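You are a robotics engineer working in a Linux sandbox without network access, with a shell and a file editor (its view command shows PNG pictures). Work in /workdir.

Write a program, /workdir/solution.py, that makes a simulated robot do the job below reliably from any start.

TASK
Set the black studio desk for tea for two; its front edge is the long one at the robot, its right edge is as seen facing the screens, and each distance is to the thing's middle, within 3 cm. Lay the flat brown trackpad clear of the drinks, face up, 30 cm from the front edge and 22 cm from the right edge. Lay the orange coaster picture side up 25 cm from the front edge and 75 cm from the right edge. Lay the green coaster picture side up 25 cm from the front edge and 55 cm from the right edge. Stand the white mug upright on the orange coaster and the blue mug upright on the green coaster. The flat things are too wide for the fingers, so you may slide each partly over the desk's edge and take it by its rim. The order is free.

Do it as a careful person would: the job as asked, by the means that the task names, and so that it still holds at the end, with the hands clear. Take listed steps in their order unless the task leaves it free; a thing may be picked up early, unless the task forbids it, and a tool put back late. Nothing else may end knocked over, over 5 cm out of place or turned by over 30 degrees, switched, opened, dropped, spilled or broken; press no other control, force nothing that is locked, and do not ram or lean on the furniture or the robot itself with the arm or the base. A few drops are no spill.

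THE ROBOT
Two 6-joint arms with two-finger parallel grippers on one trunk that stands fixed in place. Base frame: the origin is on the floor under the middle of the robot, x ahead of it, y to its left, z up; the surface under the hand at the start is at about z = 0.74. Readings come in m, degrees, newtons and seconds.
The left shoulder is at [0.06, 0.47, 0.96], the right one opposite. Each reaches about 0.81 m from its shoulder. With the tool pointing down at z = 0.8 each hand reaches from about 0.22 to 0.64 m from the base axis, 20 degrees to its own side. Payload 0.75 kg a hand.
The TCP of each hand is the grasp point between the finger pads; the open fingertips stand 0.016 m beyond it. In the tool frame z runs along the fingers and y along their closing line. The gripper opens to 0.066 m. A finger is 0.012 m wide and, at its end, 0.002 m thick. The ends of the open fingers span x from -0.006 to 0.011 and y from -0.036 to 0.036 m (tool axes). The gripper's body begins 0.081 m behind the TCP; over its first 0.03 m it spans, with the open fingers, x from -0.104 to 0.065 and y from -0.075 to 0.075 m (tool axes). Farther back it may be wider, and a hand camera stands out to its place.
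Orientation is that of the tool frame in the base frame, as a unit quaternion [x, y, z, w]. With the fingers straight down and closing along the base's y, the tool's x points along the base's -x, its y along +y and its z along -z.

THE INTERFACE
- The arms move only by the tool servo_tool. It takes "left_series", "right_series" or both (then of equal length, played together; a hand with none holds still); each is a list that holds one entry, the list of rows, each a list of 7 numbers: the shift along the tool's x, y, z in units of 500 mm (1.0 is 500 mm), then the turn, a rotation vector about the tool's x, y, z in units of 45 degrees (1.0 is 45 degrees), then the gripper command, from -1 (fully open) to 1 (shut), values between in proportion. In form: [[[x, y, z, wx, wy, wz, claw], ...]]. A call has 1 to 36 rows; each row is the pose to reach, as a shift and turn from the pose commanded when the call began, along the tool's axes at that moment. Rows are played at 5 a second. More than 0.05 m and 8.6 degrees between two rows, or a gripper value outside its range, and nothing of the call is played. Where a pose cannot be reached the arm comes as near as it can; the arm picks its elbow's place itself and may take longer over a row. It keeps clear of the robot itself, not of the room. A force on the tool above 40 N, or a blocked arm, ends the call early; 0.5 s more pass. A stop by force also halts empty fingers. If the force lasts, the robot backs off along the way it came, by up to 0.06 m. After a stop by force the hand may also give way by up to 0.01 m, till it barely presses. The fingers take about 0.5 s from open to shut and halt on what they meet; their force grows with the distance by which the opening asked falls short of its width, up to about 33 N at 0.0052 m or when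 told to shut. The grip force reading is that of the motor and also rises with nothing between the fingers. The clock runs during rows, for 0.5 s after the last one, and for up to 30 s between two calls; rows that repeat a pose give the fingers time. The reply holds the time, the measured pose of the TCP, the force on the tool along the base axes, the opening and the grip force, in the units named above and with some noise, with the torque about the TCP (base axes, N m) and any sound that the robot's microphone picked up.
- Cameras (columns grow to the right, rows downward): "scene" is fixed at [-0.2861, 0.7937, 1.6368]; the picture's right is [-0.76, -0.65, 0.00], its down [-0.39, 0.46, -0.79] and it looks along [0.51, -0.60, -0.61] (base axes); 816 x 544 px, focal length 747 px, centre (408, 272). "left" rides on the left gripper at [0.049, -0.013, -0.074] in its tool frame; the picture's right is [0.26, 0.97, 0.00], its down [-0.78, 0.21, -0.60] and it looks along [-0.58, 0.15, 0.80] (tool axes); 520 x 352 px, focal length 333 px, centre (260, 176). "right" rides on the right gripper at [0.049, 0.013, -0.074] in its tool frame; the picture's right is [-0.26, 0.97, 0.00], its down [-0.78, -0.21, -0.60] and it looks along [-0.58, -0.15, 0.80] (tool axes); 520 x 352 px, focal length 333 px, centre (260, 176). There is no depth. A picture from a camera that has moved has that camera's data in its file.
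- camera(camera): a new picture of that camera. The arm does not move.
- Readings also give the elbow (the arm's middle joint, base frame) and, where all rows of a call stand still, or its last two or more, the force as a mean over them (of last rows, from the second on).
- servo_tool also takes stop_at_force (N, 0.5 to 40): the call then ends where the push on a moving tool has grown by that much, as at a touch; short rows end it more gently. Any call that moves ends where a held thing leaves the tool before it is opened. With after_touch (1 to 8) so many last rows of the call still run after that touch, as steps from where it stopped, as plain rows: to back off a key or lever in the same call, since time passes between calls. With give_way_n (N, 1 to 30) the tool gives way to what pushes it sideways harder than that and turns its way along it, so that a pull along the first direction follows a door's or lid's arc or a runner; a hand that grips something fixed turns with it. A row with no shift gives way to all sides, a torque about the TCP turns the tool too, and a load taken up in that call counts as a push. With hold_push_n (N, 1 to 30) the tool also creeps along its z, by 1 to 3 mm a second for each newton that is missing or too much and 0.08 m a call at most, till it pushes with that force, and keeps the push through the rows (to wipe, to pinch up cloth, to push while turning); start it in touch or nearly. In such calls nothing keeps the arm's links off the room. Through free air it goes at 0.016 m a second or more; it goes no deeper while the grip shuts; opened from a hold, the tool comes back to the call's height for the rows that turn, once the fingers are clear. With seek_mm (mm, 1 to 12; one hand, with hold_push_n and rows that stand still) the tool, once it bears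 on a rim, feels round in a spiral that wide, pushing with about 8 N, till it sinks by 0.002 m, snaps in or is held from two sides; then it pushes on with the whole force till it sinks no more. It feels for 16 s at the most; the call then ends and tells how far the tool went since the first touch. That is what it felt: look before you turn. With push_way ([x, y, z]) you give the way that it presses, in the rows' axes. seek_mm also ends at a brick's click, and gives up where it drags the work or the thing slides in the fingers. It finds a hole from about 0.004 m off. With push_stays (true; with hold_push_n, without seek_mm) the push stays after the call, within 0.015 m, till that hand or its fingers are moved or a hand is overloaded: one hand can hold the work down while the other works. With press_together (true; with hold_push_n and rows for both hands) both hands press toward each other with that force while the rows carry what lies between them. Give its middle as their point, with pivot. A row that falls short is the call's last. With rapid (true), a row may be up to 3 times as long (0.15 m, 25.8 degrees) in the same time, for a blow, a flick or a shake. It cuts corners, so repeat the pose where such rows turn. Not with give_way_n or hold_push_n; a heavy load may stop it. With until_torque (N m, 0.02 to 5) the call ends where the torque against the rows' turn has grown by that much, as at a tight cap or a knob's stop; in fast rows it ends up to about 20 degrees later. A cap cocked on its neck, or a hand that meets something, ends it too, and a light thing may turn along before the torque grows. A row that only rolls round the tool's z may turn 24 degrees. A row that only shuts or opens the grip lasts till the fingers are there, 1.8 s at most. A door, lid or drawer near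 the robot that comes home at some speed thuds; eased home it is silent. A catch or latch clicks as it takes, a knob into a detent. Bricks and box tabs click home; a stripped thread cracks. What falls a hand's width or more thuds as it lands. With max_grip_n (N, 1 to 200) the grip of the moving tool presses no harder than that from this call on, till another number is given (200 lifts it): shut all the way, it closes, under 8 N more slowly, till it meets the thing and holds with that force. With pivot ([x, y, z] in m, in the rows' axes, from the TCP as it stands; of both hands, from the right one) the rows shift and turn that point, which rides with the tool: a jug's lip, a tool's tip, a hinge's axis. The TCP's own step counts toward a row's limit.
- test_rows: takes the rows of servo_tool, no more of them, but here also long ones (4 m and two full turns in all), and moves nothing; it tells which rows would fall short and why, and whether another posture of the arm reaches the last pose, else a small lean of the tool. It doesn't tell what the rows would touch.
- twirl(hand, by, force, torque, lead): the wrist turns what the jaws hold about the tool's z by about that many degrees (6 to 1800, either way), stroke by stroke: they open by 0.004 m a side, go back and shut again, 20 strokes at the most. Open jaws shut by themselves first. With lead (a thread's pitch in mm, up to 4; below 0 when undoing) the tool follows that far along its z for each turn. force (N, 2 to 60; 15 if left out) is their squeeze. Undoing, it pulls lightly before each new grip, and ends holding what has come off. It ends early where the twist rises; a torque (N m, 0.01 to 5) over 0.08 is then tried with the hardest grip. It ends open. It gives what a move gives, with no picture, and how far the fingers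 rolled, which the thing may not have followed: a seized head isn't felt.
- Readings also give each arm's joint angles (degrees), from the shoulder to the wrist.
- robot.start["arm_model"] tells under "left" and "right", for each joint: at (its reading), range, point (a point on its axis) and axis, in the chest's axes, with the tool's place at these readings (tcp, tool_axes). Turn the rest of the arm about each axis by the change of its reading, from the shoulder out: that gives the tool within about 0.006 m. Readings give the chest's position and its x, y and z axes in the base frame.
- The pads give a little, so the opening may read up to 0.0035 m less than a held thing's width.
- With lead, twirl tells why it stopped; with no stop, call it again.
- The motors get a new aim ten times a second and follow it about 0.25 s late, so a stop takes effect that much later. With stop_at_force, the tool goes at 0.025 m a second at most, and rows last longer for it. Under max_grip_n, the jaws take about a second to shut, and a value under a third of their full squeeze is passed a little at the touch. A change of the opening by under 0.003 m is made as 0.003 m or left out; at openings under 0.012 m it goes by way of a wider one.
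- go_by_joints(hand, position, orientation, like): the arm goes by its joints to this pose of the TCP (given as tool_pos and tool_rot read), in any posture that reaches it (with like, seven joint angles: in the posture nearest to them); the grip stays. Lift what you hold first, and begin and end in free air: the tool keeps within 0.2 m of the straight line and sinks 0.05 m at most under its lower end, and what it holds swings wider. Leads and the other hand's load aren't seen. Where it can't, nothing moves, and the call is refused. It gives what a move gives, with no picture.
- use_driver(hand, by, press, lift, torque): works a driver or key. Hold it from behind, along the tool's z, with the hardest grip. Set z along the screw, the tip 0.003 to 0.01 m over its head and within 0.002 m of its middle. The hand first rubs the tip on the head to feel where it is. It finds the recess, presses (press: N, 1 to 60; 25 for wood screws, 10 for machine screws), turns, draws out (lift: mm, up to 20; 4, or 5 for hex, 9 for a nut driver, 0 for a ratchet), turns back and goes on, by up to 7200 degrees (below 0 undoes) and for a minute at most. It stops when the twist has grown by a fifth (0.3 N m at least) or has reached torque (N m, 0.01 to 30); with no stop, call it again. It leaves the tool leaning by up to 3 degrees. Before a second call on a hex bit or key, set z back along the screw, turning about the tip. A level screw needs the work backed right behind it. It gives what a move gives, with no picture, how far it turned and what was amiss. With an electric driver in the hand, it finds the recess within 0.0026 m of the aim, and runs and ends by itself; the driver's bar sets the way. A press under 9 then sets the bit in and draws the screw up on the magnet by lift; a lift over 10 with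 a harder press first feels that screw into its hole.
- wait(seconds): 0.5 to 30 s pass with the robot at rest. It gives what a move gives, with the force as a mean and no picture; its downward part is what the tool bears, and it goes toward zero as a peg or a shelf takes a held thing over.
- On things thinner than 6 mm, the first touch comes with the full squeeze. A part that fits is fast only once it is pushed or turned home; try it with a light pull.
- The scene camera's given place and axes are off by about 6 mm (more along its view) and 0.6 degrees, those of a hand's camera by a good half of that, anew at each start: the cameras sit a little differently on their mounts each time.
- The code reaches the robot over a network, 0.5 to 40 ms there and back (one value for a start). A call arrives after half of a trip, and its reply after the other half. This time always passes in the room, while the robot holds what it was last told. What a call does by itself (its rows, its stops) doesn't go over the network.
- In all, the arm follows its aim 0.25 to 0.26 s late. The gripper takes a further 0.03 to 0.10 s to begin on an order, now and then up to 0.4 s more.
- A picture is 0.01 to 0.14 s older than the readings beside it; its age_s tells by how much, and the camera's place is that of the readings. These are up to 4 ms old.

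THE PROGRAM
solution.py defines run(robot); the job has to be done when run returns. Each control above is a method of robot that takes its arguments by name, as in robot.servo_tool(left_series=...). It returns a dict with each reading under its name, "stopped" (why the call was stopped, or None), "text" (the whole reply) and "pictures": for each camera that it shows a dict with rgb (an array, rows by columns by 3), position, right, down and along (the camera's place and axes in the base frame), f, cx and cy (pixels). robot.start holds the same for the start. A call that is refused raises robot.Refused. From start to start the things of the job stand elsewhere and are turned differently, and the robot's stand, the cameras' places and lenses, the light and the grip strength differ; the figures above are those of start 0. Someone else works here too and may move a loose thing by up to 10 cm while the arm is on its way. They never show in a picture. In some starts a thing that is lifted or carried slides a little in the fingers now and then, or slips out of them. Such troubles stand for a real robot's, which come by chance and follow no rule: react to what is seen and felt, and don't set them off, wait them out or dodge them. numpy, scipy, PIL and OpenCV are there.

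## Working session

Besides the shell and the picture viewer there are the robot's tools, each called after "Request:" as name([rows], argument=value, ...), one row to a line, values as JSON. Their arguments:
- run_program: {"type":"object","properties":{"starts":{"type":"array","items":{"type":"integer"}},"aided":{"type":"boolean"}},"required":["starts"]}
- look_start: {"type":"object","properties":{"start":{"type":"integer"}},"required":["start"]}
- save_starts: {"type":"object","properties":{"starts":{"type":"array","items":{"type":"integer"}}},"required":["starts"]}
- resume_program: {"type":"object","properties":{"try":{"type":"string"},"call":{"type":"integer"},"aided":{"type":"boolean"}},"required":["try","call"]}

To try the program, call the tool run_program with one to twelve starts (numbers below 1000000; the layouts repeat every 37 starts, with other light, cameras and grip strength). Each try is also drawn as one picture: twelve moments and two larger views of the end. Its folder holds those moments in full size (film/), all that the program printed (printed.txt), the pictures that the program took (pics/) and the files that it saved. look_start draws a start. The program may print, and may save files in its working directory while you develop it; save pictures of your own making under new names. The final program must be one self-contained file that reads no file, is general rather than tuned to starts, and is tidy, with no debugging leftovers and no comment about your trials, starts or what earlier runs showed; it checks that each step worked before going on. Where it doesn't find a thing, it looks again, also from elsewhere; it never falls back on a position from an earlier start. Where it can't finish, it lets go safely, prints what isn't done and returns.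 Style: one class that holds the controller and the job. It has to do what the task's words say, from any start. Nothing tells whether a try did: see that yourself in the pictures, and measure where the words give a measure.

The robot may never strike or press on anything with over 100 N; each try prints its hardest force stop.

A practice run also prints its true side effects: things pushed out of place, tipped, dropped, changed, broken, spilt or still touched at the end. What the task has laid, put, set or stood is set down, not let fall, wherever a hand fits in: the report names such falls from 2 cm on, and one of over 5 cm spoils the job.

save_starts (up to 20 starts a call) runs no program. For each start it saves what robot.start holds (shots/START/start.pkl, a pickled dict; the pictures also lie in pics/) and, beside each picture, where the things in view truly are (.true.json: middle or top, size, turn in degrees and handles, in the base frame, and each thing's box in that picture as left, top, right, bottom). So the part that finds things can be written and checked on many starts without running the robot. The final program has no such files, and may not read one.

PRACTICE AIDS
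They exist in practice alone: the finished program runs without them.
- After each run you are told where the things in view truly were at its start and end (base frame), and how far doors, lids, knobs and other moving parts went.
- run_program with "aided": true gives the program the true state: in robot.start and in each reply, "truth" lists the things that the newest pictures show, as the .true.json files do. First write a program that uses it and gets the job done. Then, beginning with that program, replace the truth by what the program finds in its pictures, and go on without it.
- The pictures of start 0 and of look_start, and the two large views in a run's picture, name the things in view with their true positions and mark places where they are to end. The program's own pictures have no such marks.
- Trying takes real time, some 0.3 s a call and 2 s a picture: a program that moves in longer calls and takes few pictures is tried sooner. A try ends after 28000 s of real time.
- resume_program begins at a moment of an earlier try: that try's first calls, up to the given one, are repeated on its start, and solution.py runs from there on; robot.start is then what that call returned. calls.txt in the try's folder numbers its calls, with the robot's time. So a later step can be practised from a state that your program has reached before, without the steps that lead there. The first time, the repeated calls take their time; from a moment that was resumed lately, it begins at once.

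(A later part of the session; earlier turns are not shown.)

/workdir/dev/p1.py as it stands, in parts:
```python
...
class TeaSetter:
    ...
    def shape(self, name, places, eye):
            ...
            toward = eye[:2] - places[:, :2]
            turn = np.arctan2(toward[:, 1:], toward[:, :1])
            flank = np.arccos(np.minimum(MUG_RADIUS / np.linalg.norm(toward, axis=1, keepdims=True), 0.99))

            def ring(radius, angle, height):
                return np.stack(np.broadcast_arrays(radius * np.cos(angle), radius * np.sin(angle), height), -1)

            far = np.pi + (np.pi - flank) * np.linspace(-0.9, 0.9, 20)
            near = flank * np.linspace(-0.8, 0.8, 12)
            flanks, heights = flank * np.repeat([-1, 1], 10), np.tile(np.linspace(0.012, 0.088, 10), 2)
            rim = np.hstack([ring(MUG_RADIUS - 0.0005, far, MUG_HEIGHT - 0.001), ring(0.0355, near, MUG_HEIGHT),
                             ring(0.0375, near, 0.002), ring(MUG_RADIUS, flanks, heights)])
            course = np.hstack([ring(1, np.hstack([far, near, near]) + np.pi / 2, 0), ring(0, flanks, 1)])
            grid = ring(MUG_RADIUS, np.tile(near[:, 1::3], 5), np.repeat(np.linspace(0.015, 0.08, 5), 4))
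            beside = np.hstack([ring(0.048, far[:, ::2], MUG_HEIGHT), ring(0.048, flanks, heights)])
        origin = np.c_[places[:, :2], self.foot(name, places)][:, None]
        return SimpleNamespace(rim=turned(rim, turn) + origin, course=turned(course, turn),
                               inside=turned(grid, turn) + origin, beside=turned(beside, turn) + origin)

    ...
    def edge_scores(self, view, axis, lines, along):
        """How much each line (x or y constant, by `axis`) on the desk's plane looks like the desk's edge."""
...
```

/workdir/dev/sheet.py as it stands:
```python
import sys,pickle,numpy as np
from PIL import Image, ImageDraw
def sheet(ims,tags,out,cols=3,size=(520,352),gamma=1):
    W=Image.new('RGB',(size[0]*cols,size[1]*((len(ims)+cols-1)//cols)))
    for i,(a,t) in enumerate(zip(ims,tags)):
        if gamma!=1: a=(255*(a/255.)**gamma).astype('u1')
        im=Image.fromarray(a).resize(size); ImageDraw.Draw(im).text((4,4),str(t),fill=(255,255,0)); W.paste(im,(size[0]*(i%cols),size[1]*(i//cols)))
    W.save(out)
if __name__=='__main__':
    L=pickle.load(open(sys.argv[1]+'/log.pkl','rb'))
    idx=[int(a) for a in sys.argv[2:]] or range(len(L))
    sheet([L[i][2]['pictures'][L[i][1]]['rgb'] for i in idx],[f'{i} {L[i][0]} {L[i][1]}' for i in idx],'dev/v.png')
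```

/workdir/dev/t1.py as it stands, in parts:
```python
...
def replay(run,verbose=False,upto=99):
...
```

View /workdir/dev/v1.png

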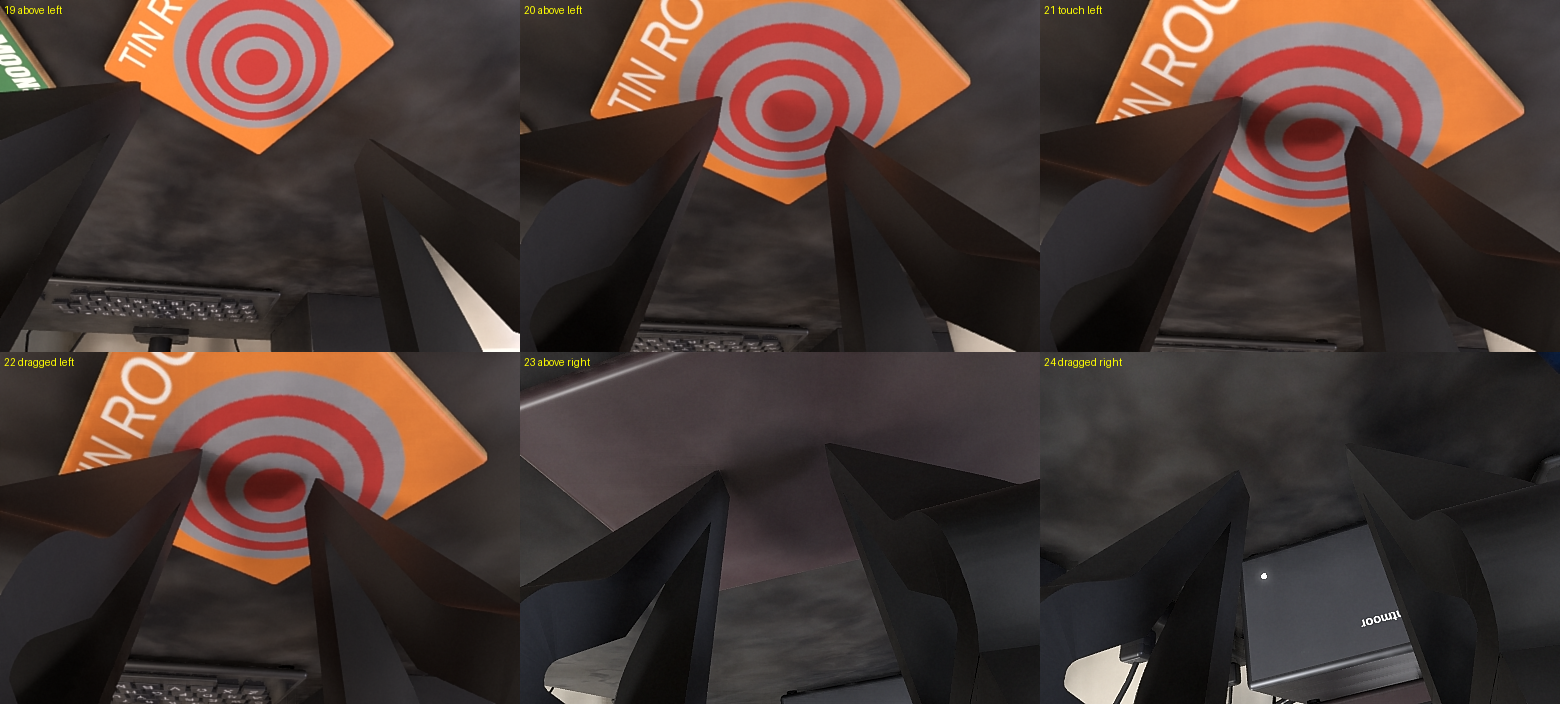

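```bash
cd /workdir; tail -n 20 runs/005_start8/printed.txt | cut -c1-230; echo; tail -n 16 runs/005_start1/printed.txt | cut -c1-200; head -1 runs/005_start8/printed.txt; grep -v '^\.' runs/006_start6/printed.txt | cut -c1-170 | head -30
```

```text
 left t 52.5 cmd [0.5242 0.213  0.7648] err [ 0.  -2.1  0.1] [ -0.8 -14.8  -0.2] F [-16.8, 9.7, 8.4] w 0.0331 0.0 q [31.8, 42.7, 0.0, 84.5, -10.9, 40.2, 39.2] None []
[('trackpad', [0.376, -0.207, 0.744], -93.0), ('printed coaster', [0.529, 0.21, 0.743], 152.0), ('printed coaster', [0.445, 0.051, 0.743], 16.0), ('mug', [0.607, 0.412, 0.787], 26.0), ('mug', [0.574, -0.097, 0.787], -169.0)]
 left t 54.0 cmd [0.5242 0.2109 0.8649] err [ -3.8   5.5 -28. ] [1.6 2.4 0.2] F [-2.5, 1.6, -7.9] w 0.0331 0.0 q [31.5, 35.6, 0.0, 81.6, -8.8, 52.9, 36.1] None []
 right t 55.7 cmd [ 0.376 -0.207  0.785] err [-16.7  -5.  -17.7] [ -0.1 -19.3  -0. ] F [-7.7, -6.8, 6.3] w 0.0331 0.0 q [47.9, 25.3, 0.0, 121.2, -36.4, 24.7, 80.0] None []
 right t 56.6 cmd [ 0.376 -0.207  0.775] err [-10.5  -1.3  -7.7] [  0.6 -20.4   0.2] F [-13.3, -9.6, 24.5] w 0.0335 1.1 q [47.7, 25.9, 0.0, 120.4, -38.2, 24.0, 81.3] None []
 right t 57.6 cmd [ 0.376 -0.207  0.77 ] err [-7.9 -0.3 -2.6] [  0.8 -20.8   0.1] F [-18.1, -12.2, 32.0] w 0.0335 2.3 q [47.6, 26.0, 0.0, 120.2, -38.9, 23.7, 82.0] None []
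 right t 58.4 cmd [ 0.371  -0.2069  0.7676] err [0. 0. 0.] [  0.8 -21.2   0.1] F [5.5, 2.4, -0.1] w 0.0331 0.3 q [47.4, 26.2, 0.0, 119.9, -39.7, 23.7, 82.6] stopped in row 2 (right hand): the force on the tool passed its limit at 
 right t 59.3 cmd [ 0.376 -0.207  0.76 ] err [-2.2  0.6  7.6] [  0.9 -21.3  -0. ] F [-13.9, -10.2, 11.8] w 0.0335 1.4 q [47.2, 26.4, 0.0, 119.5, -39.6, 23.6, 82.3] None []
 right t 60.3 cmd [ 0.376 -0.207  0.755] err [ 0.4  1.1 12.5] [  0.9 -21.6  -0. ] F [-17.1, -11.8, 23.0] w 0.0339 1.9 q [47.1, 26.7, 0.0, 119.1, -40.2, 23.6, 82.7] None []
 right t 61.2 cmd [ 0.376 -0.207  0.75 ] err [ 3.7  1.9 17.6] [  1.2 -22.   -0. ] F [-18.2, -12.8, 29.6] w 0.0339 3.1 q [46.8, 26.9, 0.0, 118.8, -41.0, 23.3, 83.1] None []
 right t 62.1 cmd [ 0.3809 -0.2058  0.7678] err [0. 0. 0.] [  0.9 -22.3  -0. ] F [-0.5, -1.9, 2.8] w 0.0331 0.1 q [46.8, 27.0, 0.0, 118.7, -41.5, 23.5, 83.6] stopped in row 2 (right hand): the force on the tool passed its limit at
 right t 63.8 cmd [ 0.4309 -0.2158  0.7678] err [-9.1 -0.6 17. ] [  1.  -21.9   0.2] F [-8.5, -6.5, 0.6] w 0.0331 0.0 q [41.1, 26.9, 0.0, 113.2, -32.0, 25.9, 68.1] None []
[('trackpad', [0.399, -0.202, 0.744], -94.0)]
 right t 65.6 cmd [ 0.4809 -0.2258  0.7678] err [-10.8   0.5  39.3] [  1.4 -22.3   0.1] F [-12.0, -7.8, 3.6] w 0.0331 0.0 q [35.6, 27.9, 0.0, 105.3, -23.8, 29.9, 54.5] None []
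[('trackpad', [0.399, -0.202, 0.744], -94.0)]
 right t 67.4 cmd [ 0.5309 -0.2358  0.7678] err [-14.3   0.7  57. ] [  1.4 -22.1   0.1] F [-15.7, -8.0, 2.3] w 0.0331 0.1 q [31.1, 30.6, 0.0, 95.7, -17.7, 35.1, 43.8] None []
[('trackpad', [0.399, -0.202, 0.744], -94.0)]
 right t 69.1 cmd [ 0.5809 -0.2458  0.7678] err [-18.1   1.7  76.5] [  1.4 -22.    0.1] F [-16.8, -7.3, 0.4] w 0.0331 0.0 q [27.3, 34.4, 0.0, 84.4, -13.2, 41.7, 35.6] None []
[('trackpad', [0.399, -0.202, 0.744], -94.0)]
 right t 70.5 cmd [ 0.5809 -0.2458  0.8678] err [-51.6  -2.9  51.6] [  0.7 -21.1  -0.2] F [16.7, 7.6, -2.5] w 0.0331 0.1 q [28.9, 23.3, 0.0, 87.4, -12.1, 51.1, 35.1] None []

 right t 57.5 cmd [ 0.372 -0.27   0.775] err [29.3  9.4  1.5] [ 1.6 -6.8 -0.6] F [-3.1, -2.2, 6.3] w 0.0331 0.0 q [32.7, 25.7, 0.0, 114.2, -4.1, 33.5, 36.5] None []
 right t 58.4 cmd [ 0.372 -0.27   0.77 ] err [29.8  9.7  2.9] [ 1.7 -6.9 -0.6] F [-3.4, -1.5, 6.1] w 0.0331 0.1 q [32.7, 26.3, 0.0, 114.2, -4.2, 32.9, 36.6] None []
 right t 59.3 cmd [ 0.372 -0.27   0.765] err [29.8  9.6  3.2] [ 1.7 -6.9 -0.6] F [-3.5, -2.8, 5.9] w 0.0331 0.1 q [32.7, 27.0, 0.0, 114.1, -4.2, 32.2, 36.6] None []
 right t 60.3 cmd [ 0.372 -0.27   0.76 ] err [30.   9.8  6.6] [ 1.7 -6.9 -0.6] F [-8.9, -7.5, 13.5] w 0.0326 0.0 q [32.7, 27.3, 0.0, 114.1, -4.3, 31.9, 36.7] None []
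 right t 61.2 cmd [ 0.372 -0.27   0.755] err [31.6 10.5 11.3] [ 1.9 -7.3 -0.5] F [-14.3, -7.6, 20.9] w 0.0324 0.1 q [32.6, 27.4, 0.0, 114.1, -4.3, 31.4, 36.7] None []
 right t 62.1 cmd [ 0.372 -0.27   0.75 ] err [34.4 12.5 16.2] [ 2.4 -7.8 -0.6] F [-16.1, -9.6, 26.1] w 0.0324 0.0 q [32.6, 27.6, 0.0, 113.8, -4.4, 30.8, 36.7] None []
 right t 63.1 cmd [ 0.372 -0.27   0.745] err [37.  13.7 21. ] [ 2.6 -8.3 -0.5] F [-18.1, -9.8, 33.8] w 0.0324 0.0 q [32.6, 27.8, 0.0, 113.5, -4.4, 30.4, 36.7] None []
 right t 64.8 cmd [ 0.422 -0.28   0.745] err [32.6 18.3 21.3] [ 2.8 -8.1 -0.1] F [-18.9, -4.3, 20.5] w 0.0334 1.0 q [28.5, 32.3, 0.0, 104.3, -2.6, 35.0, 30.5] None []
[('trackpad', [0.465, -0.322, 0.744], -95.0)]
 right t 66.6 cmd [ 0.472 -0.29   0.745] err [29.9 13.4 21.6] [ 2.3 -7.6 -0.2] F [-17.6, -4.4, 12.3] w 0.0331 0.7 q [24.1, 37.5, 0.0, 93.7, -1.5, 41.1, 25.3] None []
[('trackpad', [0.502, -0.339, 0.744], -102.0)]
 right t 68.3 cmd [ 0.522 -0.3    0.745] err [28.2 10.7 21.5] [ 1.9 -6.9 -0.3] F [-20.0, -6.3, 7.7] w 0.0331 0.7 q [20.5, 43.8, 0.0, 80.8, -0.8, 48.3, 21.3] None []
[('trackpad', [0.532, -0.352, 0.744], -114.0)]
 right t 70.1 cmd [ 0.572 -0.31   0.745] err [26.7  8.4 22.6] [ 1.6 -6.5 -0.6] F [-23.8, -6.7, 2.9] w 0.0331 0.1 q [17.5, 51.7, 0.0, 64.7, -0.5, 56.9, 18.3] None []
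[('trackpad', [0.549, -0.357, 0.744], -122.0)]
 right t 71.5 cmd [ 0.572 -0.31   0.845] err [14.   3.6  1.5] [ 1.  -4.8 -0.6] F [8.6, 3.6, -4.9] w 0.0331 0.0 q [17.4, 43.1, 0.0, 64.9, -0.5, 67.1, 18.1] None []
[('trackpad', [0.376, -0.207, 0.744]), ('printed coaster', [0.425, 0.196, 0.743]), ('printed coaster', [0.445, 0.051, 0.743]), ('mug', [0.607, 0.412, 0.787]), ('mug', [0.574, -0.097, 0.787])]
T0 at right t 6.0 cmd [ 0.4249 -0.0918  0.825 ] err [1.6 2.2 8.3] [ 0.4 -0.6 -0.1] F [3.3, 2.8, 6.3] w 0.043 0.1 q [46.1, 42.3, 0.0, 68.9, -0.1, 68.1, 4.2] None []
   want [ 0.4227 -0.0934  0.829 ] [0.465, -0.114, 0.787] 20.0 0
 shut right t 7.6 cmd [ 0.4249 -0.0918  0.825 ] err [0.2 3.3 6.3] [ 0.6 -0.6  0. ] F [6.9, 8.6, 7.6] w 0.0035 32.2 q [46.3, 42.3, 0.0, 69.3, 0.0, 67.5, 4.2] None []
    [0.468, -0.117, 0.788] 20.0 0
 up right t 9.7 cmd [ 0.4249 -0.0918  0.865 ] err [ -5.6  -4.3 -25.1] [-1.9  1.7  0.1] F [-1.6, -0.9, -12.4] w 0.0035 32.0 q [46.1, 42.2, 0.0, 67.8, 0.0, 72.6, 3.8] None 
    [0.46, -0.126, 0.794] 20.0 4 [0.742, 0.846]
    [0.462, -0.123, 0.796] 20.0 4 [0.744, 0.848]
     dz 0.012 [-0.8  0.8 -3.3] [9.5, 10.7, 3.1] [0.738, 0.838]
     dz 0.006 [-0.5  1.7  1.5] [8.2, 10.3, 6.0] [0.739, 0.837]
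     dz 0 [-0.2  2.8  6.3] [9.8, 12.7, 11.1] [0.74, 0.835]
     dz -0.006 [ 0.5  3.5 12. ] [8.9, 11.1, 16.8] [0.74, 0.835]
   end [0.468, -0.118, 0.787] 19.0 0
T20 at right t 26.0 cmd [ 0.4269 -0.0953  0.8238] err [1.4 1.7 8.7] [ 0.6 -0.6  0.3] F [2.9, 1.9, 5.7] w 0.0426 0.1 q [46.2, 31.2, 0.0, 92.5, -2.7, 35.6, 6.3] None []
   want [ 0.4247 -0.0978  0.828 ] [0.468, -0.118, 0.787] 19.0 0
 shut right t 27.5 cmd [ 0.4269 -0.0953  0.8238] err [0.5 2.6 8.1] [ 0.6 -0.6 -0.2] F [-2.2, -2.0, 7.0] w 0.0039 32.1 q [46.4, 31.3, 0.0, 92.5, -2.9, 35.5, 7.1] None []
    [0.471, -0.122, 0.788] 19.0 0
 up right t 29.7 cmd [ 0.4269 -0.0953  0.8638] err [ -5.7  -4.9 -23.3] [-2.1  1.9 -0.4] F [-1.5, 0.4, -12.3] w 0.0038 31.7 q [46.4, 30.3, 0.0, 91.4, -2.7, 41.2, 6.9] None
    [0.464, -0.13, 0.795] 19.0 2 [0.746, 0.845]
    [0.466, -0.127, 0.799] 19.0 1 [0.75, 0.848]
     dz 0.012 [1.1 2.4 5.6] [1.5, 0.2, 3.8] [0.747, 0.846]
     dz 0.006 [0.3 2.1 5.3] [2.3, 2.5, 3.9] [0.741, 0.84]
     dz 0 [1.5 3.4 9.2] [1.6, 3.4, 8.8] [0.739, 0.838]
     dz -0.006 [ 2.   4.7 14.1] [2.8, 4.4, 12.3] [0.74, 0.836]
   end [0.473, -0.119, 0.787] 19.0 0
T35 at right t 45.9 cmd [ 0.4327 -0.0971  0.822 ] err [1.3 3.3 8.1] [ 0.5 -0.4  0.2] F [1.3, 2.2, 6.9] w 0.0428 0.1 q [46.2, 28.2, 0.0, 104.5, -13.2, 12.1, 16.9] None []
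   want [ 0.4299 -0.0987  0.8261] [0.473, -0.119, 0.787] 19.0 0
 shut right t 47.5 cmd [ 0.4327 -0.0971  0.822 ] err [1.4 3.8 8.4] [ 0.8 -0.5  0.2] F [4.1, 5.9, 8.1] w 0.0066 32.2 q [46.2, 28.2, 0.0, 104.7, -13.5, 11.5, 17.3] None []
    [0.478, -0.123, 0.788] 19.0 0
 up right t 49.6 cmd [ 0.4327 -0.0971  0.862 ] err [ -4.3  -6.5 -23.8] [-1.9  1.9 -0.5] F [0.5, -0.5, -14.7] w 0.0064 32.3 q [46.0, 26.2, 0.0, 104.5, -9.9, 17.5, 13.8] No
    [0.47, -0.135, 0.795] 19.0 3 [0.745, 0.846]
```

```bash
cd /workdir; sed -i 's/near = flank \* np.linspace(-0.8, 0.8, 12)/near = flank * np.linspace(-0.8, 0.8, 12)/; s/ring(0.0355, near, MUG_HEIGHT)/ring(0.0355, 0.7 * near, MUG_HEIGHT)/; s/ring(1, np.hstack(\[far, near, near\])/ring(1, np.hstack([far, 0.7 * near, near])/; s/ring(MUG_RADIUS - 0.0005, far/ring(MUG_RADIUS - 0.0003, far/' dev/p1.py; cat > dev/t2.py <<'E'
import sys; sys.path.insert(0,'dev')
from t1 import *
import matplotlib; matplotlib.use('Agg'); import matplotlib.pyplot as plt
E
python3 -c "import matplotlib" 2>&1 | tail -1
cat > dev/t2.py <<'E'
import sys; sys.path.insert(0,'dev')
from t1 import *
from scipy.ndimage import maximum_filter1d,gaussian_filter1d
for run in sys.argv[1:]:
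    c,corner,ims,tags=replay(run); est=[]
    for ax in(0,1):
        lines=np.arange(.17,.45,.002) if ax==0 else np.arange(-.8,-.35,.002)
        along=np.arange(-.48,.3,.004) if ax==0 else est[0]+np.arange(.02,.33,.004)
        sc=np.array([c.edge_scores(v,ax,lines,along) for v in c.views])
        tot=gaussian_filter1d(sc.sum(0),1); k=tot.argmax(); est.append(lines[k]); o=tot.copy(); o[abs(lines-lines[k])<.02]=-99
        w=abs(lines-lines[k])<.016
        print('   ax',ax,'err %.0f peak %.0f second %.0f at %.0f'%((lines[k]-corner[ax])*1e3,tot[k],o.max(),(lines[o.argmax()]-corner[ax])*1e3),[(t,round((lines[w][s[w].argmax()]-corner[ax])*1e3),round(s[w].max())) for t,s in zip(tags,sc) if s[w].max()>5])
E
python3 dev/t2.py 007_start{4,9,12,20,21,23,31,35} | cut -c1-200
```

```text
ModuleNotFoundError: No module named 'matplotlib'
007_start4 tra [1.3 1.2] ora [-1.4  3.3] gre [-0.8  3.2] whi [-3.7  5.6] blu [1.7 3.3] handles [2, -12] dq [-0.7  0.3 -0.1  3.4  0.4 -1.1] [-0.3 -0.2 -0.3  2.2 -1.4 -2. ]
   ax 0 err 0 peak 312 second -12 at 124 [(3, 2, 56), (4, 0, 6), (5, 0, 93), (6, 0, 89), (7, 0, 59), (8, 0, 23), (11, -2, 71), (12, 0, 25)]
   ax 1 err -2 peak 219 second 12 at -22 [(3, 0, 8), (5, -4, 54), (6, 0, 49), (7, -4, 88), (8, 0, 56)]
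007_start9 tra [1.  3.5] ora [-5.   0.7] gre [-2.5  2.7] whi [-6.6  2.4] blu [2.2 6.7] handles [3, -3] dq [-0.3  1.1 -0.4  1.1  1.4 -1.4] [ 0.6  0.6 -0.6 -0.1 -0.   0.1]
   ax 0 err 0 peak 283 second 24 at -32 [(3, -2, 94), (4, 0, 10), (5, 2, 60), (6, 2, 68), (7, 0, 36), (8, 2, 24), (11, -4, 58), (12, -6, 45)]
   ax 1 err 2 peak 215 second 25 at -18 [(5, 0, 41), (6, 2, 48), (7, 2, 81), (8, 4, 71)]
007_start12 tra [-7.8  0.3] ora [-3.2  4.4] gre [-4.2  4.4] whi [-6.2 -1.2] blu [-5.2 -1.3] handles [-15, -8] dq [ 0.5 -0.9  0.4 -1.3 -0.6 -5.2] [-1.3  0.5 -0.7  2.6  2.3 -1.5]
   ax 0 err -8 peak 146 second 17 at -28 [(3, -8, 25), (5, -10, 42), (6, -10, 37), (7, -8, 46), (11, -4, 36), (12, -2, 35), (13, 2, 13)]
   ax 1 err -4 peak 216 second 11 at -24 [(3, -2, 6), (5, -8, 52), (6, -2, 46), (7, -4, 79), (8, -4, 52)]
007_start20 tra [2.1 3.2] ora [-1.4  4.4] gre [-0.6  7.6] whi [-2.5  3.5] blu [1.  5.6] handles [4, -5] dq [ 0.2  0.4 -0.5 -0.5  0.8 -0.9] [ 0.   1.  -1.7  0.2  1.   0.8]
   ax 0 err 0 peak 226 second 9 at 122 [(3, 0, 41), (4, 0, 7), (5, 2, 53), (6, 4, 38), (7, 0, 13), (8, 2, 27), (11, -2, 104), (12, 0, 55), (13, 0, 11)]
   ax 1 err 4 peak 229 second 27 at -16 [(5, 4, 56), (6, 4, 48), (7, 4, 79), (8, 6, 72)]
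007_start21 tra [1.3 0.9] ora [-0.   0.1] gre [-0.5  2. ] whi [ 1.7 -3.8] blu [4.1 2.1] handles [-10, 0] dq [-0.5 -0.8 -0.2  0.6 -0.7 -1.8] [-0.1  1.2 -1.4  0.3  0.7 -3.1]
   ax 0 err 0 peak 180 second 28 at 124 [(3, 2, 36), (5, 0, 36), (6, 4, 37), (8, 0, 14), (11, 0, 84), (12, -4, 47), (13, 2, 11)]
   ax 1 err -2 peak 238 second 26 at -22 [(5, -2, 64), (6, 0, 49), (7, -2, 91), (8, 0, 64)]
007_start23 tra [-4.5  2.5] ora [-5.2  1.3] gre [-5.1  1.9] whi [-6.9 -2.1] blu [0.8 2.9] handles [-12, 8] dq [-1.4  0.5 -1.   2.3 -0.1 -0.4] [-1.4  0.4 -1.7  4.   4.3 -0. ]
   ax 0 err -4 peak 359 second 18 at -40 [(2, -6, 56), (3, -8, 50), (4, -4, 16), (5, -4, 60), (6, -4, 57), (7, -4, 52), (8, -4, 38), (11, -6, 78), (12, -6, 85), (13, -2, 10)]
   ax 1 err -2 peak 152 second 4 at -114 [(5, -2, 20), (6, 0, 34), (7, 0, 69), (8, -2, 41)]
007_start31 tra [-3.9 -4.8] ora [-5.3  2.2] gre [-5.2  2.3] whi [-5.1  2.4] blu [-3.7 -3.6] handles [0, 6] dq [-0.9 -0.4  0.4  3.5  0.9 -0.6] [ 1.  -0.4  0.5 -2.8 -1.3 -1.4]
   ax 0 err -4 peak 315 second 19 at 118 [(3, -4, 49), (4, -6, 7), (5, -4, 88), (6, -4, 91), (7, -6, 34), (8, -4, 21), (11, -6, 92), (12, -4, 37), (13, -4, 10)]
   ax 1 err -6 peak 257 second 45 at -26 [(3, -8, 17), (5, -10, 57), (6, -8, 55), (7, -8, 88), (8, -4, 69)]
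007_start35 tra [4.4 3.6] ora [4.4 0.8] gre [5.4 1.9] whi [0.8 1.1] blu [6.2 4.1] handles [-11, -6] dq [ 0.2  0.3 -0.7 -0.5 -1.3 -5.2] [ 0.2 -0.  -1.5  0.6 -0.6  4.1]
   ax 0 err 4 peak 286 second 75 at -30 [(2, 6, 16), (3, 0, 59), (4, 2, 6), (5, 6, 46), (6, 6, 55), (7, 6, 58), (8, 12, 12), (11, 4, 68), (12, 2, 71), (13, 6, 12)]
   ax 1 err 6 peak 187 second 27 at -14 [(5, 4, 26), (6, 8, 42), (7, 4, 73), (8, 8, 66)]
```

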